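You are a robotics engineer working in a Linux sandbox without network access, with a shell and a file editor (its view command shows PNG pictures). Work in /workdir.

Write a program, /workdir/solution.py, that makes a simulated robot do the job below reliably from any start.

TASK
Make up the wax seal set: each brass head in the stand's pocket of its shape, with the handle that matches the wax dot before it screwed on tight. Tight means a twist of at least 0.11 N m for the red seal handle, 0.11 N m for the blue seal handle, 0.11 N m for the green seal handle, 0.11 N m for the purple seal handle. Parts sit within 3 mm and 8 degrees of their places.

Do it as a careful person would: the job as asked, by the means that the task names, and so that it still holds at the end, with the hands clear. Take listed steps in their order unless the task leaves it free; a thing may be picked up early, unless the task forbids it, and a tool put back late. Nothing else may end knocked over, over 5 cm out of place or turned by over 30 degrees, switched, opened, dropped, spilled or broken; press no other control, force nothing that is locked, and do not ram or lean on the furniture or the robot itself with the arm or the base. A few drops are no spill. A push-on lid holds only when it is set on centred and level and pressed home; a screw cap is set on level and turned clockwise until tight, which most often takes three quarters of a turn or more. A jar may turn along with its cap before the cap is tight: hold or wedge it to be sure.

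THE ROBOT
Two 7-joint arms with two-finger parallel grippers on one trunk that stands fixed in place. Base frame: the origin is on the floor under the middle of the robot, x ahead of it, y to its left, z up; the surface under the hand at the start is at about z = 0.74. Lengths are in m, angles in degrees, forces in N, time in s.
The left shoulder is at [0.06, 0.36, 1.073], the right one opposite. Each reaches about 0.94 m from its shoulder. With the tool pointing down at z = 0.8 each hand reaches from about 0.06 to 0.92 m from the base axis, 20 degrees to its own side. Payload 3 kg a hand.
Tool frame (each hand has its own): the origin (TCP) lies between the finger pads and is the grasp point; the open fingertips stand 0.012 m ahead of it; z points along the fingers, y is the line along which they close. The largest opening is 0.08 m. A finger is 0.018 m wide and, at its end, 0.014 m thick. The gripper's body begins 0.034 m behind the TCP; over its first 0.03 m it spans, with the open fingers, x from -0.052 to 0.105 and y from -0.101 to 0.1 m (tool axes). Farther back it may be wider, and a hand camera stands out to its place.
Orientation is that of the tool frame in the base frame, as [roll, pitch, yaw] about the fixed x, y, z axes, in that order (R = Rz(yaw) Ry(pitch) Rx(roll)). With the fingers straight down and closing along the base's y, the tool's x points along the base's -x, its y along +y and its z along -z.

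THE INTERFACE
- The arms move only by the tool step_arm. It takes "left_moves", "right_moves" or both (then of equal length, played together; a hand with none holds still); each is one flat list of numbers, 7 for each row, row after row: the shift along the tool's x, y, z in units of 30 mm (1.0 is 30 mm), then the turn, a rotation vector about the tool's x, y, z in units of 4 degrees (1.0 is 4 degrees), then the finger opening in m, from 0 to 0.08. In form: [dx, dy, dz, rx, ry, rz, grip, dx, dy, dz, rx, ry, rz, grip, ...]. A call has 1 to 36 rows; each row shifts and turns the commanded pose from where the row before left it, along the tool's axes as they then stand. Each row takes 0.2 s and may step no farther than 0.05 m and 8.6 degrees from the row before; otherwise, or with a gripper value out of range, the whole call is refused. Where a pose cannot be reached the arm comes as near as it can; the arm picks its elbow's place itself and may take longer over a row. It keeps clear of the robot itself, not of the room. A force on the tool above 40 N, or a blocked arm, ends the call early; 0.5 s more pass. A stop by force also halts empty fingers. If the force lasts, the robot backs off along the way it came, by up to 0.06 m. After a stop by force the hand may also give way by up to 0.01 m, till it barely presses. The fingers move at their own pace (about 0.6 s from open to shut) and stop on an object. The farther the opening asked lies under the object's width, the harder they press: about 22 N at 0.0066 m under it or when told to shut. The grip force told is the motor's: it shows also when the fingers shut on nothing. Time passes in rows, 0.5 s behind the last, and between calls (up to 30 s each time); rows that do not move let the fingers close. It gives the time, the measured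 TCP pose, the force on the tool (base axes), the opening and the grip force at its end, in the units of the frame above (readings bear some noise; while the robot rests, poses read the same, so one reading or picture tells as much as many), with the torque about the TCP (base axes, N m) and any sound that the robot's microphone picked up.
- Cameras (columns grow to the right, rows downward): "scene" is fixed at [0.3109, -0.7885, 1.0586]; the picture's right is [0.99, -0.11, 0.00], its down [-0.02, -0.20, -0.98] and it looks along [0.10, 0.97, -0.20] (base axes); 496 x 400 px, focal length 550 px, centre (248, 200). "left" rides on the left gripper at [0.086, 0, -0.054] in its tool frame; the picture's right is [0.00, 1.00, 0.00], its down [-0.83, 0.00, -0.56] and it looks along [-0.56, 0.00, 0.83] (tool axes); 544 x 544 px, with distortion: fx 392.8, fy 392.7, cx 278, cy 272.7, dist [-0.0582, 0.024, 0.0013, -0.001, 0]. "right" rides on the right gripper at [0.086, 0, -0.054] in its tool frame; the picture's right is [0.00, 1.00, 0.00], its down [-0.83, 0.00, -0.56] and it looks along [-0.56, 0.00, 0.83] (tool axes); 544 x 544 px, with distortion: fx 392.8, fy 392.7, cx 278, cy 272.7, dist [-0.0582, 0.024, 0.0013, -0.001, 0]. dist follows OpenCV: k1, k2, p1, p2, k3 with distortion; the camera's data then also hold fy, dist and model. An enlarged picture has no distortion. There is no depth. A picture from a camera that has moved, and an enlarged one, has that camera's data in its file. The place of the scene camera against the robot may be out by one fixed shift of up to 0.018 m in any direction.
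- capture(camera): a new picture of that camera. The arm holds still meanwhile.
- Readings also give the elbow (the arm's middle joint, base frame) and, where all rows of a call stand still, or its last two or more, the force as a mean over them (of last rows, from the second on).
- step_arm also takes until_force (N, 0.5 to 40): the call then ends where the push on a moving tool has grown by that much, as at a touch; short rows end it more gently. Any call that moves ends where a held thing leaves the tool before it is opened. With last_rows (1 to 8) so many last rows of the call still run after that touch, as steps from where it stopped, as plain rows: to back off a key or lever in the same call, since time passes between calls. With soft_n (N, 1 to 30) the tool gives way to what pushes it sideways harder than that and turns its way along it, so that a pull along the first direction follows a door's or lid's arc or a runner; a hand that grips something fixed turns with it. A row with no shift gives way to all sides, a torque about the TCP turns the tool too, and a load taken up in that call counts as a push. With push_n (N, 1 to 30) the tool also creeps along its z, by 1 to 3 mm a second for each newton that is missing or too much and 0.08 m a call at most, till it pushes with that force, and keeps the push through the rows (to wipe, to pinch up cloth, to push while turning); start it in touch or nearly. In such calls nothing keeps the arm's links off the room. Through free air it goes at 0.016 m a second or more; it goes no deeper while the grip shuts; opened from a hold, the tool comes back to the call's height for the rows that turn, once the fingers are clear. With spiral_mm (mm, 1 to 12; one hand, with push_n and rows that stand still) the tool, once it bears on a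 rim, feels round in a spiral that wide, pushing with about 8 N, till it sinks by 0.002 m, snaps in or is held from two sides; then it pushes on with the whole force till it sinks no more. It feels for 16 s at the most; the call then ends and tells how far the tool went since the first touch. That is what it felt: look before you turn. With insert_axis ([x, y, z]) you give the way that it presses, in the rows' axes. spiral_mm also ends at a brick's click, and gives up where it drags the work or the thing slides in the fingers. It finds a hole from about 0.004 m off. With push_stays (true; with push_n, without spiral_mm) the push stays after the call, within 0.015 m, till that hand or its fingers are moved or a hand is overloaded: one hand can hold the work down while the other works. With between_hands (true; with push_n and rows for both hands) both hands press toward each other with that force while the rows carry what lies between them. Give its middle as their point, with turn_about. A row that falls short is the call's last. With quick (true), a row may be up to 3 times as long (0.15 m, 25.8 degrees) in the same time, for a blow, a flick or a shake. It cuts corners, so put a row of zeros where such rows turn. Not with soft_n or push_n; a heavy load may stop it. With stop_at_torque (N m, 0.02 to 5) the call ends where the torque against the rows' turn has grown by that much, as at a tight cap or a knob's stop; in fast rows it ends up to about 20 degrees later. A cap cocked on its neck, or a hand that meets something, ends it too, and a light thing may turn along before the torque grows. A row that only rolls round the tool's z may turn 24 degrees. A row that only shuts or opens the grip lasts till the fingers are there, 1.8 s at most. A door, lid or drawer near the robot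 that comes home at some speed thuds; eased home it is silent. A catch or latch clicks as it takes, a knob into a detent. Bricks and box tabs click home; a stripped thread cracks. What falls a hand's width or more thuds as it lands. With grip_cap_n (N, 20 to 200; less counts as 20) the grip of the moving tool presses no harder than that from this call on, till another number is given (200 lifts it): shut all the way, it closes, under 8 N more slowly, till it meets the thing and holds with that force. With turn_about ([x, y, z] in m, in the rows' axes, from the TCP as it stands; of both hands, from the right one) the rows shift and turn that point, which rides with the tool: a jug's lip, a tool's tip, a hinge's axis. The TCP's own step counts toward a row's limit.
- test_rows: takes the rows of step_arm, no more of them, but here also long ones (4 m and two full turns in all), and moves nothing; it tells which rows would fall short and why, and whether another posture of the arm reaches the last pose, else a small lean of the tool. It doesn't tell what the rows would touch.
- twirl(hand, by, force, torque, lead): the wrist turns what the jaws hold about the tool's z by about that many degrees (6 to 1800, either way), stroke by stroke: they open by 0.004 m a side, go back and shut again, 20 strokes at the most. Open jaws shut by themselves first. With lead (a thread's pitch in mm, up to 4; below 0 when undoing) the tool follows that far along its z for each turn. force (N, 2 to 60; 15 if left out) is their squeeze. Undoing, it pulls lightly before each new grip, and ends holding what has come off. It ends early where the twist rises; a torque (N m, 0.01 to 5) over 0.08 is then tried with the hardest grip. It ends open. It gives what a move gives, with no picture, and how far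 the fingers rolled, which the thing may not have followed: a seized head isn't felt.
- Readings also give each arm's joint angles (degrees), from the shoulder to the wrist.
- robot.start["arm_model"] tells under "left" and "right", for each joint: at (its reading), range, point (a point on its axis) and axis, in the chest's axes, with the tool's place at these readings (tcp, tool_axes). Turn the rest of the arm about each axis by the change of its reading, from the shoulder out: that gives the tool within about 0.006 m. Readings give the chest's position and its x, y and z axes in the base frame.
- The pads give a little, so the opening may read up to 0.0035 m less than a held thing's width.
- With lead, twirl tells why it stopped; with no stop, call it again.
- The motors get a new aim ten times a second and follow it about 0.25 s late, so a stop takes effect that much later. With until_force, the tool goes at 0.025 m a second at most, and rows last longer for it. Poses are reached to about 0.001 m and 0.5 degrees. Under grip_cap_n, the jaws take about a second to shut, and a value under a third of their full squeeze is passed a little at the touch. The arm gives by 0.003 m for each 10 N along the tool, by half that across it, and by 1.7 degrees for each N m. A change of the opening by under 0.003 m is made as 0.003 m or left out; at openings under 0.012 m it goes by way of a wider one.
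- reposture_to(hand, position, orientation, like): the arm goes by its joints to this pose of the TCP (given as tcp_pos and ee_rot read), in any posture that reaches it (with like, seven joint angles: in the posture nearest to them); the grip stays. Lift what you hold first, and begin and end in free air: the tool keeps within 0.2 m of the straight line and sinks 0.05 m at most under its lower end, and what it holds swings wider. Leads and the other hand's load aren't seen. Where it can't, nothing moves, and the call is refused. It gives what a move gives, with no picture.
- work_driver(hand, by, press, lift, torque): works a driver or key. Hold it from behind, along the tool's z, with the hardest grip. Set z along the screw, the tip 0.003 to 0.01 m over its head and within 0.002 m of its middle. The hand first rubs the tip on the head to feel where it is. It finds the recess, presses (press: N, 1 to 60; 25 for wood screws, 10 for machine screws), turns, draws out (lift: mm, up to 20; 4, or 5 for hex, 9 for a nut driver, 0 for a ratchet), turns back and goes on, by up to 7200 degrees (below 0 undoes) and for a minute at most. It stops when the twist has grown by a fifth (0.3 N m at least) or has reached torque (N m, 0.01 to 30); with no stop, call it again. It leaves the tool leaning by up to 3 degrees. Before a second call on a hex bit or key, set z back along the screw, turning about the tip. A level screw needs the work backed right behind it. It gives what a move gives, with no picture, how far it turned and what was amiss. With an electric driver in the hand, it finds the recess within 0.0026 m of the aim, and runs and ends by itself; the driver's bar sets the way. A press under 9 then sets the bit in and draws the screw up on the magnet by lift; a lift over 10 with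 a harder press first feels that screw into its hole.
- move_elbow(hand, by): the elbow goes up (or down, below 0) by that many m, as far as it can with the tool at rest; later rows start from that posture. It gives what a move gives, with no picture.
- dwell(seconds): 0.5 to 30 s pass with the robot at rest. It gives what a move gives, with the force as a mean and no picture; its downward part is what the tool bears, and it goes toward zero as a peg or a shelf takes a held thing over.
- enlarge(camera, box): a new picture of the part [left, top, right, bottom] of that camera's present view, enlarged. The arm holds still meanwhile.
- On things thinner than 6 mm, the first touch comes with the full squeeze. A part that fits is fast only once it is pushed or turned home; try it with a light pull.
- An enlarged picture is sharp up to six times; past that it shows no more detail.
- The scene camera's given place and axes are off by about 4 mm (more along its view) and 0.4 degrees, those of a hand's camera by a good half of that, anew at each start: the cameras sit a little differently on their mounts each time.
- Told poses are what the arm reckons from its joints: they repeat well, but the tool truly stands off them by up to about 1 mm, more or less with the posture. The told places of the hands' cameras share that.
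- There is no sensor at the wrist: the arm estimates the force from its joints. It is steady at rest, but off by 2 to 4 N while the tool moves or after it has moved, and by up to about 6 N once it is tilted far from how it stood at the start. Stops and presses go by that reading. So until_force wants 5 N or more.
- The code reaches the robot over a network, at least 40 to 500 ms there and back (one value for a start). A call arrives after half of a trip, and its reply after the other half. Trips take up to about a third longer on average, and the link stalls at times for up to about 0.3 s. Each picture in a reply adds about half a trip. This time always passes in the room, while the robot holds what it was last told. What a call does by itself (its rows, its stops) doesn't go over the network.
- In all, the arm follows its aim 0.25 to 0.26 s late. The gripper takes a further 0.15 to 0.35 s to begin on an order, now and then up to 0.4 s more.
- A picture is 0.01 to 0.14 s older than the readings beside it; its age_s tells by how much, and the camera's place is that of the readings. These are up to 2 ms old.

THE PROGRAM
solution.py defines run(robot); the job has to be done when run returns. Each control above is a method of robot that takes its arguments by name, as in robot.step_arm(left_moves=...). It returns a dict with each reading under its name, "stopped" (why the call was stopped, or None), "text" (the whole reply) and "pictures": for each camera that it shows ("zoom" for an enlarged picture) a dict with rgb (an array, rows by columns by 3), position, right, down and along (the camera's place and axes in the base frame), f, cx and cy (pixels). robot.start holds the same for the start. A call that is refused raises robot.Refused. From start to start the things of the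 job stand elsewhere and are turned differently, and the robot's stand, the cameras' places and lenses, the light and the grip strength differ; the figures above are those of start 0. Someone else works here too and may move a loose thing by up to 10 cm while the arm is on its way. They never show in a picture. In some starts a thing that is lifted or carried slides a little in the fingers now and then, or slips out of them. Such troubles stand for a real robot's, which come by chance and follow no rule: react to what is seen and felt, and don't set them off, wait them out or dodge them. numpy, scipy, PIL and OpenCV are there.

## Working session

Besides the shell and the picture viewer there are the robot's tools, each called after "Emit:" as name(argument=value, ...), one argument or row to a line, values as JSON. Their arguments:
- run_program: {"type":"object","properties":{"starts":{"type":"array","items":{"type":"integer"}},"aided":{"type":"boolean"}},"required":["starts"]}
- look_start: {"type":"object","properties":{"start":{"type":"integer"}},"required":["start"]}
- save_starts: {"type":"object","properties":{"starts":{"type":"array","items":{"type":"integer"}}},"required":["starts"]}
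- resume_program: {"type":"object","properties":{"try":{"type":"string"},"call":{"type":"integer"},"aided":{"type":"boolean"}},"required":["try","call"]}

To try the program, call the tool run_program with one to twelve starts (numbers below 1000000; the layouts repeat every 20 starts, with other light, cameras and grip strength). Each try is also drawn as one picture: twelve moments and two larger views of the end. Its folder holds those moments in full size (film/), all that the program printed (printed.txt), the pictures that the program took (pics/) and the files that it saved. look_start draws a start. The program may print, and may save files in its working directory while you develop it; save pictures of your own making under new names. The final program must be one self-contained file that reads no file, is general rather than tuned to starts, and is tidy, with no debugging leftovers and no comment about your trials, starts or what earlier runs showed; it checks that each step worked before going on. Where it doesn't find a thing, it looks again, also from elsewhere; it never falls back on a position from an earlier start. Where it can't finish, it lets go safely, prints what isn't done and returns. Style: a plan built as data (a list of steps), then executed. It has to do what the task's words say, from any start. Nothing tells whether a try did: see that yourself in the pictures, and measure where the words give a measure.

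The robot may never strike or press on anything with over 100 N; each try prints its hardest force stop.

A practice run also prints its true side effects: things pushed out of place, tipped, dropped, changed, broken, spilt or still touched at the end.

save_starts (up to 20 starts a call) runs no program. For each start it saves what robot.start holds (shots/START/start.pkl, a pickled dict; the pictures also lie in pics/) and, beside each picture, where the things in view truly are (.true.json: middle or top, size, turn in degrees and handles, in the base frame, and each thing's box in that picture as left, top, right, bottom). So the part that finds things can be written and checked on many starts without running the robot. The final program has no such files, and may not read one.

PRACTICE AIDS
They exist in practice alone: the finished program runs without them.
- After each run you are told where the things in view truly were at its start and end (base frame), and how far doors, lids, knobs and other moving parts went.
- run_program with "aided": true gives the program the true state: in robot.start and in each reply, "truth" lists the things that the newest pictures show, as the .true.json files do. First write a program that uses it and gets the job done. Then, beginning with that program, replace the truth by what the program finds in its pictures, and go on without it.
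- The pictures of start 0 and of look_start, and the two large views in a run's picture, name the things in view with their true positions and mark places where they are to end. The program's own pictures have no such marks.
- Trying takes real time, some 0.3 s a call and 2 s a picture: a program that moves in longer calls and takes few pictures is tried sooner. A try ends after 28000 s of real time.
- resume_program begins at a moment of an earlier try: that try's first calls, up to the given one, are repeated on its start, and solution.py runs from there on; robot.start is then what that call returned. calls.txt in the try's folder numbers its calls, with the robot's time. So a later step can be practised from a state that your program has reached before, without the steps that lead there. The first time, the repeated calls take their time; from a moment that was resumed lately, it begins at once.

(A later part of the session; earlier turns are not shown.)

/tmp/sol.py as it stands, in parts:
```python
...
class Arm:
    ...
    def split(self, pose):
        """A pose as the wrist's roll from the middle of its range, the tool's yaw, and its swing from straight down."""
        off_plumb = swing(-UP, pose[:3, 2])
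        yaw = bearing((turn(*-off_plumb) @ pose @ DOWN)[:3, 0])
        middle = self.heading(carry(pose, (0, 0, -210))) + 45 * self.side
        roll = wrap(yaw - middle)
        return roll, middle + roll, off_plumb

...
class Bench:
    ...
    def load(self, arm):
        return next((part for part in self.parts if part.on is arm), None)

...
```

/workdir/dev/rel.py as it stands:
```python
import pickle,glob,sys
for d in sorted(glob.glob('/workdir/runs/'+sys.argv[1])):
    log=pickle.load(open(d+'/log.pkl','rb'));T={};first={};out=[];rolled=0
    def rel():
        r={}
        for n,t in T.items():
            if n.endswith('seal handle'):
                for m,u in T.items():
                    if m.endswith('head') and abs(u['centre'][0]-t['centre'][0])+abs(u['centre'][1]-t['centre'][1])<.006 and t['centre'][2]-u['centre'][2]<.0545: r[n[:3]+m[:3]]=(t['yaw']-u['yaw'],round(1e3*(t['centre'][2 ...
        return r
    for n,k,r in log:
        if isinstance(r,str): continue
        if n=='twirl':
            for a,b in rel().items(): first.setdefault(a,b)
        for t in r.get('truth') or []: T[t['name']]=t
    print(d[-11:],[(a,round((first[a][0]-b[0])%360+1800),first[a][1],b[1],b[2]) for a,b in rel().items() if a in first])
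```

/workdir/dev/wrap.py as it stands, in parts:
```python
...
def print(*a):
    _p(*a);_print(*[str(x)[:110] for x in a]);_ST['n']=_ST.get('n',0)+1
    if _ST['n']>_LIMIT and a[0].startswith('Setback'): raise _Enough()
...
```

View /workdir/v/a1.png

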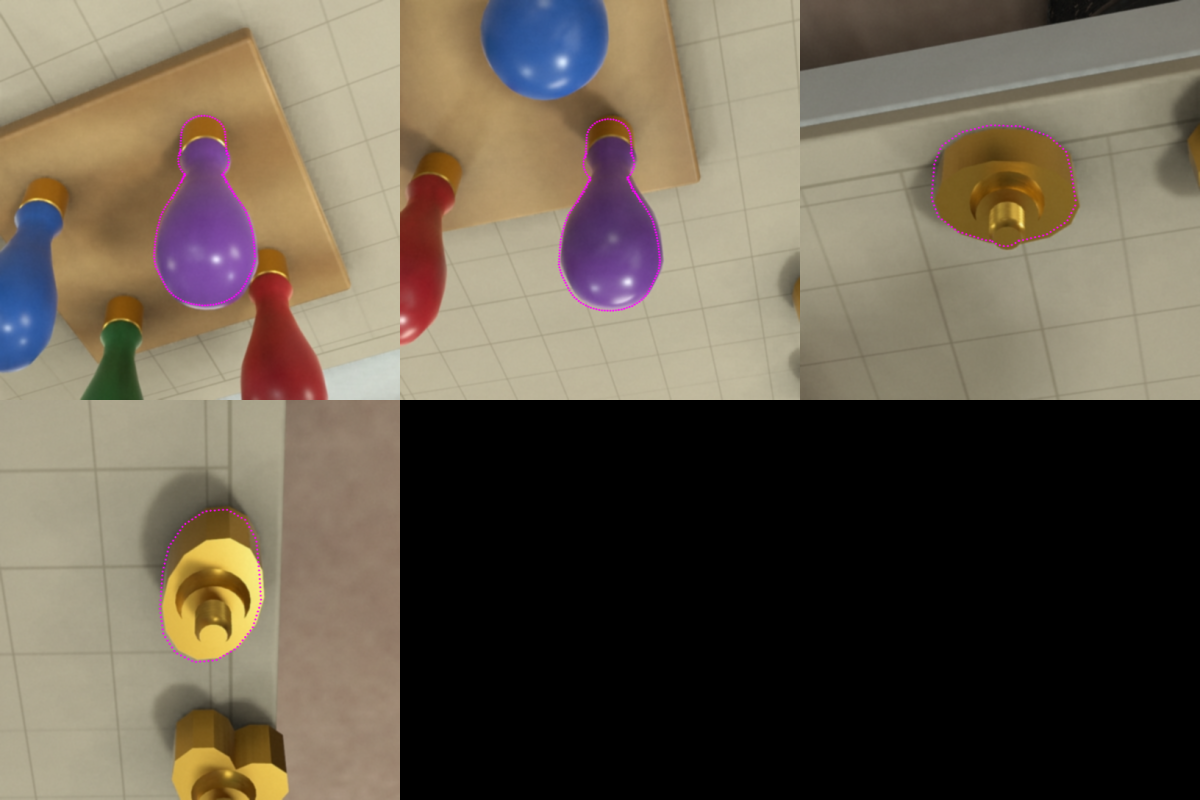

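Emit:
run_program(
  starts=[3,6,7,8,9,14,16,18,19,4,15,21],
  aided=true,
)

```text
start 3: the program ran to its end; ended at 1373 s after 464 calls; force stops 0; side effects: none; picture: runs/020_start3/film.png
truly, at the start (base frame, m): wax seal stand middle [0.65, 0.075, 0.762], turned 134.0 degrees; square seal head middle [0.47, 0.238, 0.764], turned -41.0 degrees; heart seal head middle [0.453, -0.093, 0.764], turned 114.0 degrees; hexagon seal head middle [0.465, 0.146, 0.764], turned -157.0 degrees; oval seal head middle [0.541, 0.313, 0.764], turned -122.0 degrees; red seal handle middle [0.576, -0.219, 0.8], turned 177.0 degrees; blue seal handle middle [0.509, -0.28, 0.8], turned 177.0 degrees; green seal handle middle [0.573, -0.283, 0.8], turned 177.0 degrees; purple seal handle middle [0.512, -0.216, 0.8], turned 177.0 degrees; handle peg holder middle [0.543, -0.25, 0.76], turned -93.0 degrees; rubber stamp middle [0.739, -0.196, 0.753], turned -86.0 degrees; beige project mat middle [0.554, -0.015, 0.744], turned -93.0 degrees; envelope middle [0.753, -0.347, 0.741], turned -90.0 degrees; card scrap middle [0.747, 0.244, 0.741], turned -172.0 degrees; card blank middle [0.779, 0.043, 0.741], turned -89.0 degrees; rubber stamp middle [0.802, -0.128, 0.753], turned -92.0 degrees
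truly, at the end (base frame, m): wax seal stand middle [0.65, 0.075, 0.762], turned 134.0 degrees; square seal head middle [0.699, 0.008, 0.783], turned -45.0 degrees; heart seal head middle [0.661, 0.048, 0.783], turned 135.0 degrees; hexagon seal head middle [0.623, 0.087, 0.783], turned -168.0 degrees; oval seal head middle [0.586, 0.128, 0.783], turned 130.0 degrees; red seal handle middle [0.699, 0.008, 0.829], turned -179.0 degrees; blue seal handle middle [0.661, 0.048, 0.829], turned -176.0 degrees; green seal handle middle [0.623, 0.087, 0.829], turned -179.0 degrees; purple seal handle middle [0.586, 0.128, 0.829], turned 173.0 degrees; card base middle [0.748, -0.697, 0.741], turned -89.0 degrees
truly, parts that move: dies drawer slides from 0 (shut) to 304 (open) mm: 0 at the start, 0 to 0 on the way, 0 at the end
Setback: the left hand stopped (the held thing left the tool).
Setback: the left hand stopped (the held thing left the tool).
The seal set is made up.
t 1373.4 calls 465

start 6: the program ran to its end; ended at 1436 s after 487 calls; force stops 0; side effects: none; picture: runs/020_start6/film.png
truly, at the start (base frame, m): wax seal stand middle [0.57, -0.003, 0.762], turned -95.0 degrees; square seal head middle [0.683, -0.009, 0.764], turned 165.0 degrees; heart seal head middle [0.74, 0.251, 0.76], turned -100.0 degrees; hexagon seal head middle [0.515, 0.282, 0.764], turned -97.0 degrees; oval seal head middle [0.676, 0.201, 0.764], turned 10.0 degrees; red seal handle middle [0.605, -0.21, 0.8], turned 175.0 degrees; blue seal handle middle [0.536, -0.268, 0.8], turned 175.0 degrees; green seal handle middle [0.6, -0.273, 0.8], turned 175.0 degrees; purple seal handle middle [0.541, -0.204, 0.8], turned 175.0 degrees; handle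 peg holder middle [0.57, -0.239, 0.76], turned -95.0 degrees; rubber stamp middle [0.762, -0.207, 0.753], turned -89.0 degrees; envelope middle [0.768, -0.359, 0.741], turned -93.0 degrees; rubber stamp middle [0.828, -0.143, 0.753], turned -95.0 degrees; beige project mat middle [0.59, -0.005, 0.744], turned -95.0 degrees; open ink pad middle [0.943, -0.204, 0.747], turned -95.0 degrees; card scrap middle [0.793, 0.232, 0.741], turned -175.0 degrees
truly, at the end (base frame, m): wax seal stand middle [0.569, -0.003, 0.762], turned -95.0 degrees; square seal head middle [0.587, 0.078, 0.783], turned 175.0 degrees; heart seal head middle [0.582, 0.023, 0.783], turned -97.0 degrees; hexagon seal head middle [0.578, -0.032, 0.783], turned -97.0 degrees; oval seal head middle [0.574, -0.087, 0.783], turned -95.0 degrees; red seal handle middle [0.587, 0.078, 0.829], turned 172.0 degrees; blue seal handle middle [0.583, 0.023, 0.829], turned 151.0 degrees; green seal handle middle [0.578, -0.032, 0.829], turned 160.0 degrees; purple seal handle middle [0.574, -0.087, 0.829], turned 152.0 degrees; card base middle [0.746, -0.708, 0.741], turned -92.0 degrees
truly, parts that move: dies drawer slides from 0 (shut) to 304 (open) mm: 0 at the start, 0 to 0 on the way, 0 at the end
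Setback: the oval head is not where it was.
The seal set is made up.
t 1436.2 calls 488

start 7: the program ran to its end; ended at 1380 s after 479 calls; force stops 0; side effects: none; picture: runs/020_start7/film.png
truly, at the start (base frame, m): wax seal stand middle [0.439, 0.078, 0.762], turned -91.0 degrees; square seal head middle [0.531, 0.141, 0.764], turned -58.0 degrees; heart seal head middle [0.48, 0.363, 0.764], turned -58.0 degrees; hexagon seal head middle [0.354, 0.191, 0.764], turned 76.0 degrees; oval seal head middle [0.533, 0.007, 0.764], turned 9.0 degrees; red seal handle middle [0.488, -0.126, 0.8], turned 179.0 degrees; blue seal handle middle [0.423, -0.189, 0.8], turned 179.0 degrees; green seal handle middle [0.487, -0.19, 0.8], turned 179.0 degrees; purple seal handle middle [0.424, -0.125, 0.8], turned 179.0 degrees; rubber stamp middle [0.646, -0.11, 0.753], turned -85.0 degrees; rubber stamp middle [0.708, -0.042, 0.753], turned -92.0 degrees; envelope middle [0.662, -0.261, 0.741], turned -90.0 degrees; card scrap middle [0.649, 0.33, 0.741], turned -172.0 degrees; handle peg holder middle [0.455, -0.157, 0.76], turned -91.0 degrees; ink cube middle [0.76, 0.347, 0.755], turned -102.0 degrees; open ink pad middle [0.827, -0.095, 0.747], turned -92.0 degrees
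truly, at the end (base frame, m): wax seal stand middle [0.438, 0.078, 0.762], turned -91.0 degrees; square seal head middle [0.451, 0.16, 0.783], turned -1.0 degrees; heart seal head middle [0.449, 0.105, 0.783], turned -91.0 degrees; hexagon seal head middle [0.449, 0.05, 0.783], turned 88.0 degrees; oval seal head middle [0.448, -0.004, 0.783], turned 89.0 degrees; red seal handle middle [0.451, 0.16, 0.829], turned -121.0 degrees; blue seal handle middle [0.45, 0.105, 0.829], turned -176.0 degrees; green seal handle middle [0.449, 0.05, 0.829], turned 171.0 degrees; purple seal handle middle [0.448, -0.004, 0.829], turned 137.0 degrees; card base middle [0.662, -0.611, 0.741], turned -89.0 degrees; card blank middle [0.689, 0.649, 0.741], turned -90.0 degrees; card blank middle [0.684, 0.489, 0.741], turned -93.0 degrees; powdered card middle [0.667, -0.441, 0.741], turned -94.0 degrees; card scrap middle [0.704, 0.819, 0.741], turned -82.0 degrees; dies drawer middle [0.573, 0.692, 0.591], slid to 0.0 (shut 0.0, open 0.304)
truly, parts that move: dies drawer slides from 0 (shut) to 304 (open) mm: 0 at the start, 0 to 0 on the way, 0 at the end
Setback: the left hand stopped (the held thing left the tool).
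Setback: the left hand stopped (the held thing left the tool).
The seal set is made up.
t 1380.3 calls 480

start 8: the program ran to its end; ended at 1286 s after 428 calls; force stops 0; side effects: none; picture: runs/020_start8/film.png
truly, at the start (base frame, m): wax seal stand middle [0.564, -0.06, 0.762], turned -95.0 degrees; square seal head middle [0.688, 0.03, 0.764], turned -102.0 degrees; heart seal head middle [0.604, 0.146, 0.764], turned -62.0 degrees; hexagon seal head middle [0.497, 0.056, 0.764], turned -18.0 degrees; oval seal head middle [0.67, -0.094, 0.764], turned -98.0 degrees; red seal handle middle [0.597, -0.267, 0.8], turned 175.0 degrees; blue seal handle middle [0.528, -0.325, 0.8], turned 175.0 degrees; green seal handle middle [0.591, -0.331, 0.8], turned 175.0 degrees; purple seal handle middle [0.533, -0.262, 0.8], turned 175.0 degrees; handle peg holder middle [0.562, -0.296, 0.76], turned -95.0 degrees; beige project mat middle [0.584, -0.062, 0.744], turned -95.0 degrees; rubber stamp middle [0.759, -0.259, 0.753], turned -89.0 degrees; envelope middle [0.765, -0.41, 0.741], turned -93.0 degrees; card scrap middle [0.789, 0.18, 0.741], turned -175.0 degrees; card blank middle [0.81, -0.023, 0.741], turned -92.0 degrees; rubber stamp middle [0.825, -0.195, 0.753], turned -95.0 degrees
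truly, at the end (base frame, m): wax seal stand middle [0.564, -0.061, 0.762], turned -95.0 degrees; square seal head middle [0.582, 0.02, 0.783], turned -95.0 degrees; heart seal head middle [0.577, -0.034, 0.783], turned -95.0 degrees; hexagon seal head middle [0.572, -0.089, 0.783], turned 23.0 degrees; oval seal head middle [0.567, -0.144, 0.783], turned -97.0 degrees; red seal handle middle [0.582, 0.02, 0.829], turned 159.0 degrees; blue seal handle middle [0.577, -0.034, 0.829], turned 158.0 degrees; green seal handle middle [0.572, -0.089, 0.829], turned 163.0 degrees; purple seal handle middle [0.567, -0.144, 0.829], turned 149.0 degrees; card base middle [0.743, -0.76, 0.741], turned -92.0 degrees; powdered card middle [0.758, -0.59, 0.741], turned -97.0 degrees
The seal set is made up.
t 1286.4 calls 429

start 9: the program ran to its end; ended at 519 s after 357 calls; force stops 0; side effects: none; picture: runs/020_start9/film.png
truly, at the start (base frame, m): wax seal stand middle [0.524, -0.035, 0.762], turned 162.0 degrees; square seal head middle [0.629, 0.056, 0.758], turned -104.0 degrees; heart seal head middle [0.457, 0.321, 0.764], turned 99.0 degrees; hexagon seal head middle [0.53, 0.355, 0.764], turned 103.0 degrees; oval seal head middle [0.448, 0.142, 0.764], turned -49.0 degrees; red seal handle middle [0.505, -0.208, 0.8], turned 175.0 degrees; blue seal handle middle [0.436, -0.267, 0.8], turned 175.0 degrees; green seal handle middle [0.5, -0.272, 0.8], turned 175.0 degrees; purple seal handle middle [0.442, -0.203, 0.8], turned 175.0 degrees; handle peg holder middle [0.471, -0.238, 0.76], turned -95.0 degrees; card scrap middle [0.692, 0.241, 0.741], turned -175.0 degrees; rubber stamp middle [0.667, -0.198, 0.753], turned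 -88.0 degrees; beige project mat middle [0.49, -0.003, 0.744], turned -95.0 degrees; card blank middle [0.716, 0.039, 0.741], turned -91.0 degrees; rubber stamp middle [0.732, -0.133, 0.753], turned -95.0 degrees; envelope middle [0.675, -0.349, 0.741], turned -93.0 degrees
truly, at the end (base frame, m): wax seal stand middle [0.524, -0.035, 0.762], turned 162.0 degrees; square seal head middle [0.599, -0.071, 0.783], turned 159.0 degrees; heart seal head middle [0.547, -0.053, 0.783], turned 162.0 degrees; hexagon seal head middle [0.495, -0.037, 0.783], turned 102.0 degrees; oval seal head middle [0.442, -0.02, 0.783], turned -18.0 degrees; red seal handle middle [0.599, -0.071, 0.834], turned 176.0 degrees; blue seal handle middle [0.436, -0.267, 0.8], turned 175.0 degrees; green seal handle middle [0.5, -0.272, 0.8], turned 175.0 degrees; purple seal handle middle [0.442, -0.203, 0.8], turned 175.0 degrees; beige project mat middle [0.49, -0.003, 0.744], turned -95.0 degrees; rubber stamp middle [0.667, -0.198, 0.753], turned -88.0 degrees; rubber stamp middle [0.732, -0.133, 0.753], turned -95.0 degrees; card blank middle [0.716, 0.039, 0.741], turned -91.0 degrees; handle peg holder middle [0.471, -0.238, 0.76], turned -95.0 degrees; gift tag middle [0.871, -0.064, 0.741], turned -90.0 degrees; open ink pad middle [0.848, -0.193, 0.747], turned -95.0 degrees
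Setback: the right hand stopped (out of reach).
Setback: the right hand stopped (out of reach).
Setback: the right hand stopped (out of reach).
Setback: the right hand stopped (out of reach).
Setback: the right hand stopped (out of reach).
Setback: the right hand stopped (out of reach).
Setback: the right hand stopped (out of reach).
Setback: the right hand stopped (out of reach).
Setback: the right hand stopped (out of reach).
Setback: the right hand stopped (out of reach).
t 519.2 calls 358

start 14: the program ran to its end; ended at 1293 s after 429 calls; force stops 0; side effects: none; picture: runs/020_start14/film.png
truly, at the start (base frame, m): wax seal stand middle [0.448, -0.031, 0.762], turned -93.0 degrees; square seal head middle [0.583, 0.163, 0.764], turned 6.0 degrees; heart seal head middle [0.393, 0.123, 0.764], turned 104.0 degrees; hexagon seal head middle [0.453, 0.15, 0.764], turned -104.0 degrees; oval seal head middle [0.564, 0.053, 0.764], turned 10.0 degrees; red seal handle middle [0.488, -0.237, 0.8], turned 177.0 degrees; blue seal handle middle [0.42, -0.297, 0.8], turned 177.0 degrees; green seal handle middle [0.484, -0.301, 0.8], turned 177.0 degrees; purple seal handle middle [0.424, -0.233, 0.8], turned 177.0 degrees; envelope middle [0.656, -0.407, 0.741], turned -91.0 degrees; rubber stamp middle [0.644, -0.256, 0.753], turned -87.0 degrees; handle peg holder middle [0.454, -0.267, 0.76], turned -93.0 degrees; card scrap middle [0.658, 0.184, 0.741], turned -173.0 degrees; ink cube middle [0.769, 0.198, 0.755], turned -103.0 degrees; card blank middle [0.687, -0.018, 0.741], turned -89.0 degrees; rubber stamp middle [0.707, -0.19, 0.753], turned -93.0 degrees
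truly, at the end (base frame, m): wax seal stand middle [0.448, -0.031, 0.762], turned -93.0 degrees; square seal head middle [0.464, 0.051, 0.783], turned -6.0 degrees; heart seal head middle [0.46, -0.004, 0.783], turned -94.0 degrees; hexagon seal head middle [0.457, -0.059, 0.783], turned -96.0 degrees; oval seal head middle [0.454, -0.114, 0.783], turned 84.0 degrees; red seal handle middle [0.464, 0.051, 0.829], turned 169.0 degrees; blue seal handle middle [0.46, -0.004, 0.829], turned 158.0 degrees; green seal handle middle [0.457, -0.059, 0.829], turned 153.0 degrees; purple seal handle middle [0.454, -0.114, 0.829], turned 142.0 degrees; powdered card middle [0.656, -0.587, 0.741], turned -95.0 degrees; card base middle [0.646, -0.757, 0.741], turned -90.0 degrees; card scrap middle [0.724, 0.671, 0.741], turned -83.0 degrees; card blank middle [0.705, 0.502, 0.741], turned -91.0 degrees; card scrap middle [0.729, 0.761, 0.741], turned -113.0 degrees; envelope middle [0.656, -0.407, 0.741], turned -91.0 degrees
truly, parts that move: stamp platform lid turns from 0 (shut) to 168 (open) degrees: -0.8 at the start, -0.8 to -0.8 on the way, -0.8 at the end
The seal set is made up.
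t 1293.3 calls 430

start 16: the program ran to its end; ended at 1322 s after 443 calls; force stops 0; side effects: none; picture: runs/020_start16/film.png
truly, at the start (base frame, m): wax seal stand middle [0.533, -0.006, 0.762], turned 62.0 degrees; square seal head middle [0.606, 0.255, 0.764], turned 1.0 degrees; heart seal head middle [0.391, 0.14, 0.764], turned -145.0 degrees; hexagon seal head middle [0.489, 0.323, 0.764], turned -71.0 degrees; oval seal head middle [0.417, 0.204, 0.764], turned -71.0 degrees; red seal handle middle [0.547, -0.214, 0.8], turned -178.0 degrees; blue seal handle middle [0.486, -0.28, 0.8], turned -178.0 degrees; green seal handle middle [0.55, -0.278, 0.8], turned -178.0 degrees; purple seal handle middle [0.483, -0.216, 0.8], turned -178.0 degrees; card blank middle [0.718, 0.115, 0.741], turned -84.0 degrees; card scrap middle [0.671, 0.313, 0.741], turned -168.0 degrees; ink cube middle [0.78, 0.337, 0.755], turned -98.0 degrees; gift tag middle [0.88, 0.12, 0.741], turned -92.0 degrees; handle peg holder middle [0.517, -0.247, 0.76], turned -88.0 degrees; rubber stamp middle [0.753, -0.054, 0.753], turned -88.0 degrees; beige project mat middle [0.508, -0.012, 0.744], turned -88.0 degrees
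truly, at the end (base frame, m): wax seal stand middle [0.532, -0.006, 0.762], turned 62.0 degrees; square seal head middle [0.484, -0.074, 0.783], turned -29.0 degrees; heart seal head middle [0.51, -0.026, 0.783], turned 62.0 degrees; hexagon seal head middle [0.536, 0.023, 0.783], turned -61.0 degrees; oval seal head middle [0.562, 0.072, 0.783], turned -118.0 degrees; red seal handle middle [0.484, -0.074, 0.829], turned -136.0 degrees; blue seal handle middle [0.51, -0.025, 0.829], turned -117.0 degrees; green seal handle middle [0.536, 0.023, 0.829], turned -113.0 degrees; purple seal handle middle [0.562, 0.072, 0.829], turned -126.0 degrees; card base middle [0.742, -0.625, 0.741], turned -85.0 degrees; card blank middle [0.696, 0.474, 0.741], turned -90.0 degrees
truly, parts that move: stamp platform lid turns from 0 (shut) to 168 (open) degrees: -0.8 at the start, -0.8 to -0.8 on the way, -0.8 at the end
The seal set is made up.
t 1322.2 calls 444

start 18: the program ran to its end; ended at 1359 s after 481 calls; force stops 0; side effects: none; picture: runs/020_start18/film.png
truly, at the start (base frame, m): wax seal stand middle [0.626, 0.01, 0.762], turned 0.0 degrees; square seal head middle [0.635, 0.414, 0.764], turned 54.0 degrees; heart seal head middle [0.523, 0.142, 0.764], turned 16.0 degrees; hexagon seal head middle [0.691, 0.247, 0.764], turned 127.0 degrees; oval seal head middle [0.499, 0.38, 0.764], turned -61.0 degrees; red seal handle middle [0.603, -0.153, 0.8], turned 176.0 degrees; blue seal handle middle [0.536, -0.213, 0.8], turned 176.0 degrees; green seal handle middle [0.599, -0.217, 0.8], turned 176.0 degrees; purple seal handle middle [0.54, -0.149, 0.8], turned 176.0 degrees; handle peg holder middle [0.569, -0.183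, 0.76], turned -94.0 degrees; beige project mat middle [0.584, 0.051, 0.744], turned -94.0 degrees; card scrap middle [0.794, 0.316, 0.741], turned -174.0 degrees; rubber stamp middle [0.774, -0.124, 0.753], turned -88.0 degrees; envelope middle [0.783, -0.275, 0.741], turned -92.0 degrees
truly, at the end (base frame, m): wax seal stand middle [0.626, 0.01, 0.762], turned -1.0 degrees; square seal head middle [0.543, 0.022, 0.783], turned 0.0 degrees; heart seal head middle [0.598, 0.021, 0.783], turned -2.0 degrees; hexagon seal head middle [0.653, 0.021, 0.783], turned 119.0 degrees; oval seal head middle [0.708, 0.02, 0.783], turned 180.0 degrees; red seal handle middle [0.543, 0.022, 0.829], turned -179.0 degrees; blue seal handle middle [0.598, 0.022, 0.829], turned 177.0 degrees; green seal handle middle [0.653, 0.021, 0.829], turned 174.0 degrees; purple seal handle middle [0.708, 0.02, 0.829], turned 171.0 degrees
Setback: the left hand stopped (the held thing left the tool).
The seal set is made up.
t 1359.0 calls 482

start 19: the program ran to its end; ended at 1487 s after 475 calls; force stops 0; side effects: none; picture: runs/020_start19/film.png
truly, at the start (base frame, m): wax seal stand middle [0.537, 0.094, 0.762], turned 16.0 degrees; square seal head middle [0.42, 0.489, 0.764], turned -155.0 degrees; heart seal head middle [0.572, 0.198, 0.764], turned 49.0 degrees; hexagon seal head middle [0.473, 0.344, 0.764], turned -20.0 degrees; oval seal head middle [0.371, 0.257, 0.764], turned 93.0 degrees; red seal handle middle [0.536, -0.041, 0.8], turned -176.0 degrees; blue seal handle middle [0.476, -0.109, 0.8], turned -176.0 degrees; green seal handle middle [0.54, -0.105, 0.8], turned -176.0 degrees; purple seal handle middle [0.472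, -0.045, 0.8], turned -176.0 degrees; handle peg holder middle [0.506, -0.075, 0.76], turned -86.0 degrees; rubber stamp middle [0.697, -0.046, 0.753], turned -80.0 degrees; beige project mat middle [0.49, 0.159, 0.744], turned -86.0 degrees; rubber stamp middle [0.752, 0.027, 0.753], turned -87.0 degrees; envelope middle [0.725, -0.194, 0.741], turned -85.0 degrees; card scrap middle [0.661, 0.393, 0.741], turned -167.0 degrees
truly, at the end (base frame, m): wax seal stand middle [0.537, 0.094, 0.762], turned 16.0 degrees; square seal head middle [0.455, 0.082, 0.783], turned -163.0 degrees; heart seal head middle [0.508, 0.096, 0.783], turned 16.0 degrees; hexagon seal head middle [0.561, 0.112, 0.783], turned -44.0 degrees; oval seal head middle [0.613, 0.128, 0.783], turned 16.0 degrees; red seal handle middle [0.455, 0.082, 0.829], turned -172.0 degrees; blue seal handle middle [0.508, 0.097, 0.829], turned -180.0 degrees; green seal handle middle [0.561, 0.112, 0.829], turned -175.0 degrees; purple seal handle middle [0.613, 0.128, 0.829], turned 180.0 degrees; card blank middle [0.673, 0.714, 0.741], turned -85.0 degrees; card blank middle [0.682, 0.554, 0.741], turned -88.0 degrees; card scrap middle [0.661, 0.393, 0.741], turned -167.0 degrees
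truly, parts that move: stamp platform lid turns from 0 (shut) to 168 (open) degrees: -0.8 at the start, -0.8 to -0.8 on the way, -0.8 at the end
Setback: the heart head has shifted in the fingers.
The seal set is made up.
t 1486.5 calls 476

start 4: the program ran to its end; ended at 1294 s after 425 calls; force stops 0; side effects: none; picture: runs/020_start4/film.png
truly, at the start (base frame, m): wax seal stand middle [0.587, 0.166, 0.762], turned -15.0 degrees; square seal head middle [0.519, -0.036, 0.764], turned 86.0 degrees; heart seal head middle [0.566, 0.006, 0.764], turned 123.0 degrees; hexagon seal head middle [0.42, 0.275, 0.764], turned 42.0 degrees; oval seal head middle [0.546, 0.297, 0.764], turned 130.0 degrees; red seal handle middle [0.488, -0.239, 0.8], turned 179.0 degrees; blue seal handle middle [0.423, -0.302, 0.8], turned 179.0 degrees; green seal handle middle [0.487, -0.303, 0.8], turned 179.0 degrees; purple seal handle middle [0.424, -0.238, 0.8], turned 179.0 degrees; rubber stamp middle [0.652, -0.229, 0.753], turned -85.0 degrees; rubber stamp middle [0.713, -0.16, 0.753], turned -91.0 degrees; handle peg holder middle [0.456, -0.27, 0.76], turned -91.0 degrees; card scrap middle [0.65, 0.211, 0.741], turned -171.0 degrees; envelope middle [0.669, -0.379, 0.741], turned -89.0 degrees; beige project mat middle [0.459, -0.035, 0.744], turned -91.0 degrees; card blank middle [0.687, 0.01, 0.741], turned -87.0 degrees
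truly, at the end (base frame, m): wax seal stand middle [0.589, 0.166, 0.761], turned -16.0 degrees; square seal head middle [0.514, 0.199, 0.788], turned 75.0 degrees; heart seal head middle [0.566, 0.183, 0.784], turned -18.0 degrees; hexagon seal head middle [0.619, 0.169, 0.78], turned 40.0 degrees; oval seal head middle [0.672, 0.154, 0.777], turned 163.0 degrees; red seal handle middle [0.517, 0.199, 0.833], turned 179.0 degrees; blue seal handle middle [0.57, 0.184, 0.829], turned 175.0 degrees; green seal handle middle [0.623, 0.169, 0.826], turned 174.0 degrees; card base middle [0.673, -0.729, 0.741], turned -88.0 degrees; powdered card middle [0.676, -0.56, 0.741], turned -93.0 degrees; card blank middle [0.686, 0.53, 0.741], turned -89.0 degrees
truly, parts that move: stamp platform lid turns from 0 (shut) to 168 (open) degrees: -0.8 at the start, -0.8 to -0.8 on the way, -0.8 at the end
The seal set is made up.
t 1293.7 calls 426

start 15: the program ran to its end; ended at 1321 s after 432 calls; force stops 0; side effects: none; picture: runs/020_start15/film.png
truly, at the start (base frame, m): wax seal stand middle [0.629, 0.154, 0.762], turned -173.0 degrees; square seal head middle [0.569, 0.4, 0.764], turned -126.0 degrees; heart seal head middle [0.653, 0.339, 0.758], turned 45.0 degrees; hexagon seal head middle [0.639, 0.063, 0.764], turned 38.0 degrees; oval seal head middle [0.454, 0.274, 0.764], turned -171.0 degrees; red seal handle middle [0.592, -0.111, 0.8], turned -174.0 degrees; blue seal handle middle [0.534, -0.181, 0.8], turned -174.0 degrees; green seal handle middle [0.598, -0.175, 0.8], turned -174.0 degrees; purple seal handle middle [0.528, -0.117, 0.8], turned -174.0 degrees; handle peg holder middle [0.563, -0.146, 0.76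], turned -84.0 degrees; card scrap middle [0.709, 0.315, 0.741], turned -166.0 degrees; beige project mat middle [0.54, 0.088, 0.744], turned -84.0 degrees; card blank middle [0.727, 0.477, 0.741], turned -87.0 degrees; ink cube middle [0.817, 0.343, 0.755], turned -96.0 degrees; card blank middle [0.715, 0.636, 0.741], turned -84.0 degrees; card blank middle [0.755, 0.169, 0.741], turned -81.0 degrees
truly, at the end (base frame, m): wax seal stand middle [0.63, 0.154, 0.762], turned -173.0 degrees; square seal head middle [0.712, 0.152, 0.783], turned -173.0 degrees; heart seal head middle [0.658, 0.147, 0.783], turned -173.0 degrees; hexagon seal head middle [0.603, 0.14, 0.783], turned 4.0 degrees; oval seal head middle [0.549, 0.134, 0.783], turned -175.0 degrees; red seal handle middle [0.712, 0.152, 0.829], turned -169.0 degrees; blue seal handle middle [0.658, 0.146, 0.829], turned -167.0 degrees; green seal handle middle [0.603, 0.14, 0.829], turned -174.0 degrees; card blank middle [0.715, 0.636, 0.741], turned -84.0 degrees
The seal set is made up.
t 1321.3 calls 433

start 21: the program ran to its end; ended at 1268 s after 444 calls; force stops 0; side effects: none; picture: runs/020_start21/film.png
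truly, at the start (base frame, m): wax seal stand middle [0.606, -0.034, 0.762], turned 6.0 degrees; square seal head middle [0.463, 0.199, 0.764], turned 38.0 degrees; heart seal head middle [0.41, 0.086, 0.764], turned 144.0 degrees; hexagon seal head middle [0.622, 0.068, 0.764], turned 150.0 degrees; oval seal head middle [0.65, 0.16, 0.76], turned 3.0 degrees; red seal handle middle [0.515, -0.229, 0.8], turned 174.0 degrees; blue seal handle middle [0.445, -0.286, 0.8], turned 174.0 degrees; green seal handle middle [0.509, -0.292, 0.8], turned 174.0 degrees; purple seal handle middle [0.451, -0.223, 0.8], turned 174.0 degrees; envelope middle [0.682, -0.373, 0.741], turned -94.0 degrees; handle peg holder middle [0.48, -0.258, 0.76], turned -96.0 degrees; rubber stamp middle [0.676, -0.222, 0.753], turned -89.0 degrees; beige project mat middle [0.503, -0.024, 0.744], turned -96.0 degrees; card scrap middle [0.709, 0.217, 0.741], turned -176.0 degrees; rubber stamp middle [0.743, -0.158, 0.753], turned -96.0 degrees; powdered card middle [0.674, -0.553, 0.741], turned -98.0 degrees
truly, at the end (base frame, m): wax seal stand middle [0.606, -0.034, 0.762], turned 5.0 degrees; square seal head middle [0.523, -0.031, 0.783], turned 3.0 degrees; heart seal head middle [0.578, -0.027, 0.783], turned 6.0 degrees; hexagon seal head middle [0.633, -0.02, 0.783], turned 123.0 degrees; oval seal head middle [0.688, -0.015, 0.783], turned 5.0 degrees; red seal handle middle [0.523, -0.031, 0.829], turned 175.0 degrees; blue seal handle middle [0.578, -0.026, 0.829], turned -178.0 degrees; green seal handle middle [0.633, -0.02, 0.829], turned -179.0 degrees; purple seal handle middle [0.688, -0.015, 0.829], turned -179.0 degrees; card base middle [0.657, -0.722, 0.741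], turned -93.0 degrees; powdered card middle [0.674, -0.553, 0.741], turned -98.0 degrees
truly, parts that move: stamp platform lid turns from 0 (shut) to 168 (open) degrees: -0.8 at the start, -0.8 to -0.8 on the way, -0.8 at the end
The seal set is made up.
t 1267.8 calls 445
```

```bash
cd /workdir; python3 dev/rel.py '020*' | cut -c1-200; grep -n -m2 -B8 -A3 Setback runs/020_start9/trace.txt | cut -c1-170; python3 - <<'E'
import pickle
L=pickle.load(open('/workdir/runs/020_start9/log.pkl','rb'))
i0=[i for i,(n,k,r) in enumerate(L) if n=='twirl'][0]
for i in range(i0-1,i0+9):
    n,k,r=L[i];print(i,n,len(k.get('right_moves',[]))//7,r.get('right_tcp_pos'),r.get('right_ee_rot'),r.get('right_joint angles'),r['text'].split('chest axes')[-1][60:260].replace('\n',' '))
E
```

```text
020_start14 [('redsqu', 1800, 53.0, 46.0, -3.0), ('bluhea', 1800, 53.0, 46.0, -1.0), ('grehex', 2159, 53.0, 46.0, -3.0), ('purova', 1800, 53.0, 46.0, -3.0)]
020_start15 [('redsqu', 1801, 53.0, 46.0, 0.0), ('bluhea', 1801, 53.0, 46.0, 0.0), ('grehex', 1800, 53.0, 46.0, -3.0), ('purova', 2159, 53.0, 46.0, -2.0)]
020_start16 [('redsqu', 1800, 53.0, 46.0, -1.0), ('bluhea', 1801, 53.0, 46.0, 0.0), ('grehex', 2159, 53.0, 46.0, -3.0), ('purova', 1800, 53.0, 46.0, 0.0)]
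020_start18 [('redsqu', 2159, 53.0, 46.0, 1.0), ('bluhea', 2159, 53.0, 46.0, -1.0), ('grehex', 1800, 53.0, 46.0, 0.0), ('purova', 1801, 53.0, 46.0, 1.0)]
020_start19 [('redsqu', 1800, 53.0, 46.0, 1.0), ('bluhea', 1801, 53.0, 46.0, 0.0), ('grehex', 1801, 53.0, 46.0, 0.0), ('purova', 2159, 53.0, 46.0, 0.0)]
020_start21 [('redsqu', 1800, 53.0, 46.0, -2.0), ('bluhea', 1800, 53.0, 46.0, 1.0), ('grehex', 1801, 53.0, 46.0, -2.0), ('purova', 1800, 53.0, 46.0, 0.0)]
/020_start3 [('redsqu', 1800, 53.0, 46.0, 1.0), ('bluhea', 2159, 53.0, 46.0, 1.0), ('grehex', 1800, 53.0, 46.0, -2.0), ('purova', 1800, 53.0, 46.0, -4.0)]
/020_start4 [('redsqu', 1800, 53.0, 45.0, 1.0), ('bluhea', 1800, 53.0, 45.0, -2.0), ('grehex', 1801, 53.0, 46.0, -4.0), ('purova', 1800, 53.0, 45.0, -1.0)]
/020_start6 [('redsqu', 2159, 53.0, 46.0, 0.0), ('bluhea', 1800, 53.0, 46.0, -2.0), ('grehex', 1801, 53.0, 46.0, -2.0), ('purova', 1800, 53.0, 46.0, 0.0)]
/020_start7 [('redsqu', 2159, 53.0, 46.0, 0.0), ('bluhea', 2159, 53.0, 46.0, 0.0), ('grehex', 2159, 53.0, 46.0, -1.0), ('purova', 1800, 53.0, 46.0, 0.0)]
/020_start8 [('redsqu', 1800, 53.0, 46.0, 0.0), ('bluhea', 1800, 53.0, 46.0, 0.0), ('grehex', 1800, 53.0, 46.0, -2.0), ('purova', 1800, 53.0, 46.0, -2.0)]
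/020_start9 [('redsqu', 2151, 53.0, 51.0, -3.0)]
55- 232  397   follow stand  0.96 [-0.24  0.18  0.13 -0.2   0.35  0.05] true-err [-1.1  1.1  3.4] yaw -0 tilt 0
56- 232  397   check square head 0.98 [-0.09 -0.42  0.    0.    0.    0.13] true-err [-1.6  0.7  0. ] yaw -0 tilt 0 home
57- 232  397   gap 6.01 share 0.92 [ 0.    0.   27.81  0.    0.   15.27] head [  0.31   0.03   0.     0.     0.   179.93] true-err [-1.6  0.7 -1. ] yaw 0 tilt 0
58- 235  401   follow stand  0.96 [-0.07  0.01  0.01 -0.19  0.25 -0.01] true-err [-1.1  1.1  3.3] yaw -0 tilt 0
59- 235  401   check square head 0.99 [ 0.19  0.41 -0.    0.    0.    0.13] true-err [-1.4  1.1  0. ] yaw -0 tilt 0 home
60- 235  401   gap 5.49 share 0.91 [ 0.    0.   27.29  0.    0.   15.27] head [   0.27   -0.41    0.     -0.     -0.   -179.95] true-err [-1.4  1.1 -1.5] yaw 0 tilt 0
61- 242  412   ease 6 [-0.04 -0.13 -0.21 -0.3   0.2   0.29]
62- 243  455 twirl 720 -> 720.0 : 5 [0.7, -1.5, -0.3] 0.041
63: 244  458 Setback: the right hand stopped (out of reach).
64: 247  464 Setback: the right hand stopped (out of reach).
65- 250  466 test right hand would fall short: row 1, 2, 3, 4, 5, 6 (row 1: joint 7 at its end (1 is at the shoulder); short by 0.051 m and 37.0 degrees; anot
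66- 251  466 test right hand would fall short: row 1, 2, 3, 4, 5, 6 (row 1: joint 7 at its end (1 is at the shoulder); short by 0.052 m and 41.0 degrees; anot
67- 252  466 test right hand would fall short: row 1, 2, 3, 4, 5, 6 (row 1: joint 7 at its end (1 is at the shoulder); short by 0.052 m and 33.0 degrees; anot
242 step_arm 1 [0.5977, -0.0699, 0.8655] [179.7, -0.2, -108.4] [-10.2, 34.8, 40.7, 112.2, -31.7, 45.0, -22.9] 
243 twirl 0 [0.5978, -0.0719, 0.8641] [179.9, -0.2, 71.4] [62.4, 32.6, -35.6, 113.2, 27.8, 42.5, 118.7] s rolled: 720.0 strokes: 5
244 step_arm 23 [0.5984, -0.0716, 0.864] [-179.9, 0.2, 47.7] [93.6, 83.7, -86.1, 107.7, 85.1, 84.5, 118.7] 
245 step_arm 1 [0.5977, -0.0711, 0.8634] [180.0, 0.2, 47.7] [93.8, 83.7, -86.0, 107.8, 85.1, 84.4, 118.7] 
246 step_arm 7 [0.5977, -0.0706, 0.9134] [180.0, 0.1, 47.7] [94.0, 84.9, -92.8, 107.3, 84.2, 91.2, 118.8] 
247 step_arm 26 [0.5976, -0.0707, 0.9132] [-179.9, 0.2, 47.7] [94.0, 84.9, -92.8, 107.3, 84.2, 91.2, 118.8] 
248 step_arm 1 [0.5976, -0.0707, 0.9132] [-179.9, 0.2, 47.7] [94.0, 84.9, -92.8, 107.3, 84.2, 91.2, 118.8] 
249 step_arm 1 [0.5976, -0.0707, 0.9132] [-179.9, 0.2, 47.7] [94.0, 84.9, -92.8, 107.3, 84.2, 91.2, 118.8] 
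250 test_rows 6 None None None int 7 at its end (1 is at the shoulder); short by 0.051 m and 37.0 degrees; another posture of the arm reaches the last pose)
251 test_rows 6 None None None int 7 at its end (1 is at the shoulder); short by 0.052 m and 41.0 degrees; another posture of the arm reaches the last pose)
```

View /workdir/runs/020_start4/film.png

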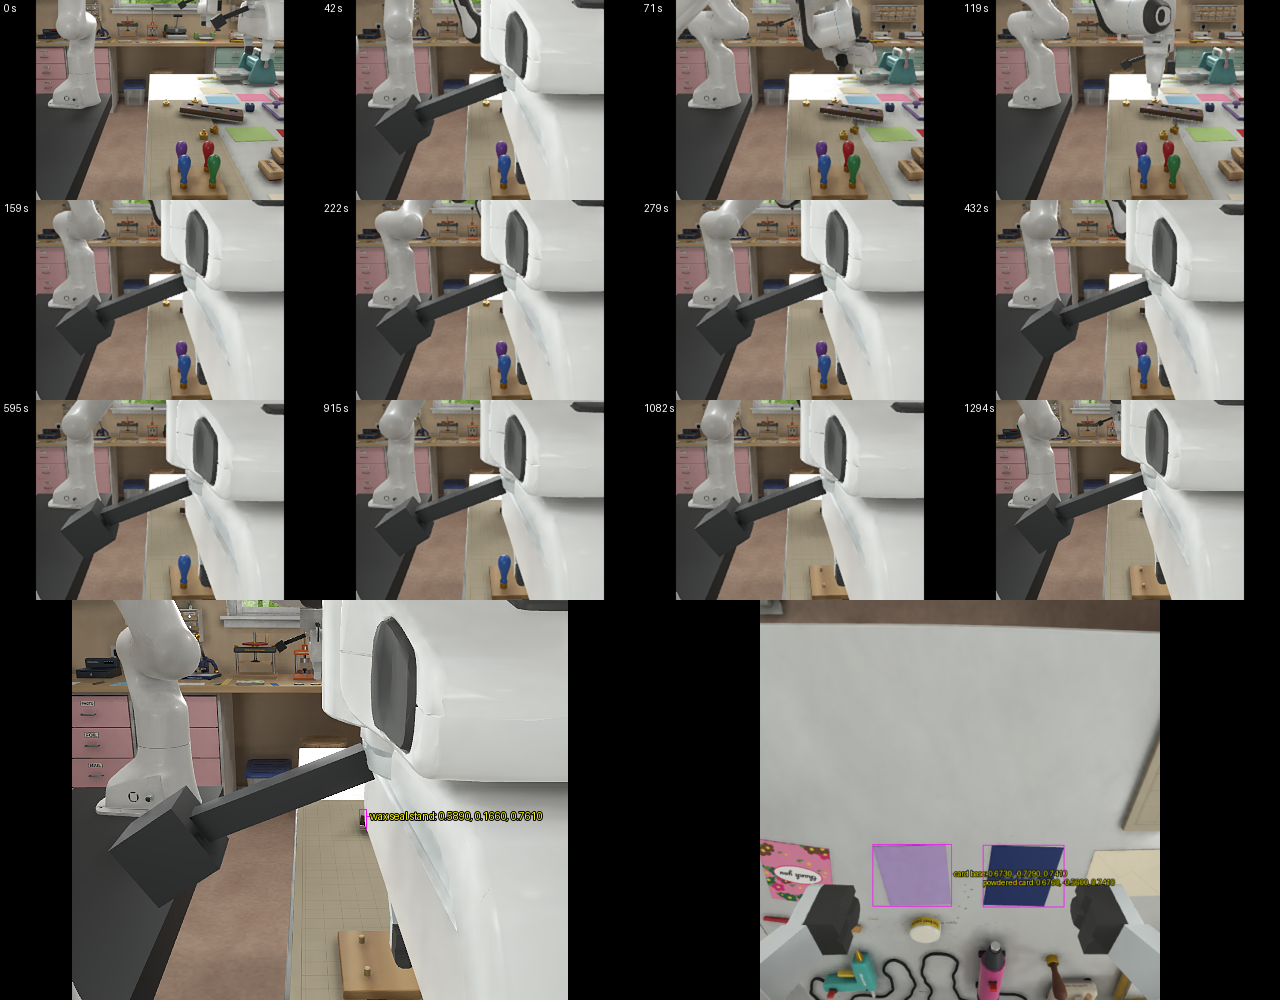

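```bash
cd /workdir && python3 - <<'E'
import pickle,glob,collections
C=collections.Counter()
for d in sorted(glob.glob('runs/020*')):
    L=pickle.load(open(d+'/log.pkl','rb'));last=None;o=[]
    for n,k,r in L:
        if isinstance(r,str): continue
        if n=='twirl':
            h=k['hand'];a,b=last[h+'_joint angles'],r[h+'_joint angles']
            if r['fingers rolled']==720: C[h,round(a[6]/15)*15,round((last[h+'_ee_rot'][2]-r[h+'_ee_rot'][2]+90)%360/10)*10-90,round((b[6]-a[6])/10)*10,round(b[2]/20)*20,r.get('strokes')]+=1
        if 'left_joint angles' in r: last=r
print(L[0][2]['arm_model']['right']['range'],L[0][2]['arm_model']['left']['range'])
print(sorted(C.items()))
E
for s in 6 19; do grep -n -B4 -A4 Setback runs/020_start$s/trace.txt | cut -c1-170; done
```

```text
[[-164.0, 164.0], [-99.0, 99.0], [-164.0, 164.0], [6.0, 174.0], [-164.0, 164.0], [-33.0, 179.0], [-209.0, 119.0]] [[-164.0, 164.0], [-99.0, 99.0], [-164.0, 164.0], [6.0, 174.0], [-164.0, 164.0], [-33.0, 179.0], [-209.0, 119.0]]
[(('left', -150, 0, 0, 120, 5), 2), (('left', -135, 0, -10, 120, 5), 1), (('left', -135, 0, 0, 120, 5), 1), (('left', -120, 0, 0, 120, 5), 6), (('left', -105, 0, 0, 120, 6), 2), (('left', -90, 0, 0, 120, 6), 21), (('left', -75, 0, 0, 120, 6), 4), (('left', -60, 0, -10, 120, 6), 1), (('left', -60, 0, 0, 20, 6), 6), (('left', -60, 0, 0, 40, 6), 2), (('left', -45, 0, -10, 40, 6), 1), (('left', -45, 0, 0, 120, 6), 3), (('left', -30, 180, -170, 140, 5), 2), (('left', -15, 180, -180, 140, 5), 1), (('left', 15, 180, -180, 40, 5), 1), (('left', 15, 180, -170, 40, 5), 2), (('left', 15, 180, -160, 40, 5), 3), (('left', 30, 180, -180, 60, 5), 1), (('left', 30, 180, -170, 60, 5), 2), (('right', -135, 180, 160, 120, 5), 1), (('right', -135, 180, 170, 100, 5), 2), (('right', -135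, 180, 170, 120, 5), 1), (('right', -120, 180, 160, 120, 5), 1), (('right', -120, 180, 170, 100, 5), 1), (('right', -90, 180, 160, -20, 5), 1), (('right', -90, 180, 160, 0, 5), 1), (('right', -90, 180, 170, -20, 5), 1), (('right', -90, 180, 170, 0, 5), 1), (('right', -75, 180, 160, -20, 5), 1), (('right', -75, 180, 160, 20, 5), 1), (('right', -75, 180, 170, -20, 5), 1), (('right', -60, 180, 140, 20, 5), 1), (('right', -60, 180, 160, -20, 5), 5), (('right', -60, 180, 170, -20, 5), 2), (('right', -45, 180, 150, -20, 5), 1), (('right', -45, 180, 160, -20, 5), 3), (('right', -30, 0, 0, 120, 6), 4), (('right', -30, 180, 140, -40, 5), 1), (('right', -30, 180, 160, -20, 5), 1), (('right', -15, 0, 0, 20, 6), 1), (('right', -15, 0, 0, 120, 6), 2), (('right', 0, 0, 0, 20, 6), 1), (('right', 15, 0, -10, 0, 6), 1), (('right', 15, 0, 0, -20, 6), 2), (('right', 15, 0, 0, 0, 6), 7), (('right', 15, 0, 10, 0, 6), 1), (('right', 30, 0, -20, 0, 6), 1), (('right', 30, 0, -10, 20, 5), 1)]
9-  58  159 inspect [733. 249. 762.] 0.88 ('heart head', 'tilt 30.1 z 746.0', 'true-err [ 0.4  0.1 -0.7] yaw -0 tilt 30')
10-  62  170 inspect [516. 283. 762.] 0.97 ('hexagon head', 'tilt 0.4 z 748.5', 'true-err [-1.1  1.2 -0.5] yaw -0 tilt 0')
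11-  64  170 MOVE oval head left -> stand take [675. 201. 778.] roll -36 lean 0 s 641 put [574. -86. 797.] roll 67 lean 0 s 684 rest 0 g 0.0 op 28 cpu 0.1
12-  66  178   check oval head 0.08 [0. 0. 0. 0. 0. 0.] true-err [  9.1 -88.5   0. ] yaw 3 tilt 0 
13:  66  178 Setback: the oval head is not where it was.
14-  72  190 inspect [675. 201. 764.] 0.17 ('oval head', 'tilt 9.4 z 750.4', 'true-err [  2.9 -89.3   1.2] yaw -6 tilt 0')
15-  86  223 inspect [663. 289. 762.] 0.97 ('oval head', 'tilt 0.6 z 748.5', 'true-err [-0.8  0.6 -0.5] yaw -1 tilt 0')
16-  88  223 MOVE oval head left -> stand take [665. 291. 778.] roll -18 lean 0 s 615 put [574. -86. 797.] roll -83 lean 0 s 684 rest 0 g 0.0 op 28 cpu 0.1
17-  90  230   check oval head 0.99 [0.08 0.25 0.   0.   0.   0.58] true-err [-0.7  0.8  0. ] yaw -0 tilt 0 
12-  77  217 MOVE heart head left -> stand take [572. 197. 778.] roll 22 lean 0 s 544 put [508.  98. 797.] roll 1 lean 0 s 523 rest 0 g 0.0 op 28 cpu 0.1
13-  79  226   check heart head 0.96 [ 0.21 -0.4   0.    0.    0.    0.19] true-err [ 0.7 -1.9  0. ] yaw 0 tilt 0 
14-  86  236   ease 6 [ 0.19  0.2  -0.2  -0.2   0.   -0.17]
15-  91  243   follow heart head held 0.55 [-0.25  0.14  4.46  0.56 -7.98  0.91] true-err [ 0.8 -4.2 -4.9] yaw -1 tilt 0
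16:  91  243 Setback: the heart head has shifted in the fingers.
17-  96  255   let go [ 83.15 -68.19  -0.6    0.08   0.12  19.53] F [-1.4 -0.7  0.8] op 13.8
18- 106  273 inspect [465. 198. 764.] 0.93 ('heart head', 'tilt 0.1 z 749.0', 'true-err [0.5 0.1 0. ] yaw 1 tilt 0')
19- 108  273 MOVE heart head left -> stand take [464. 199. 778.] roll 21 lean 0 s 443 put [508.  98. 797.] roll 16 lean 0 s 523 rest 0 g 0.0 op 28 cpu 0.1
20- 110  278   check heart head 1.00 [-0.22 -0.12  0.    0.    0.    0.21] true-err [ 0.7 -0.7  0. ] yaw 1 tilt 0 
```

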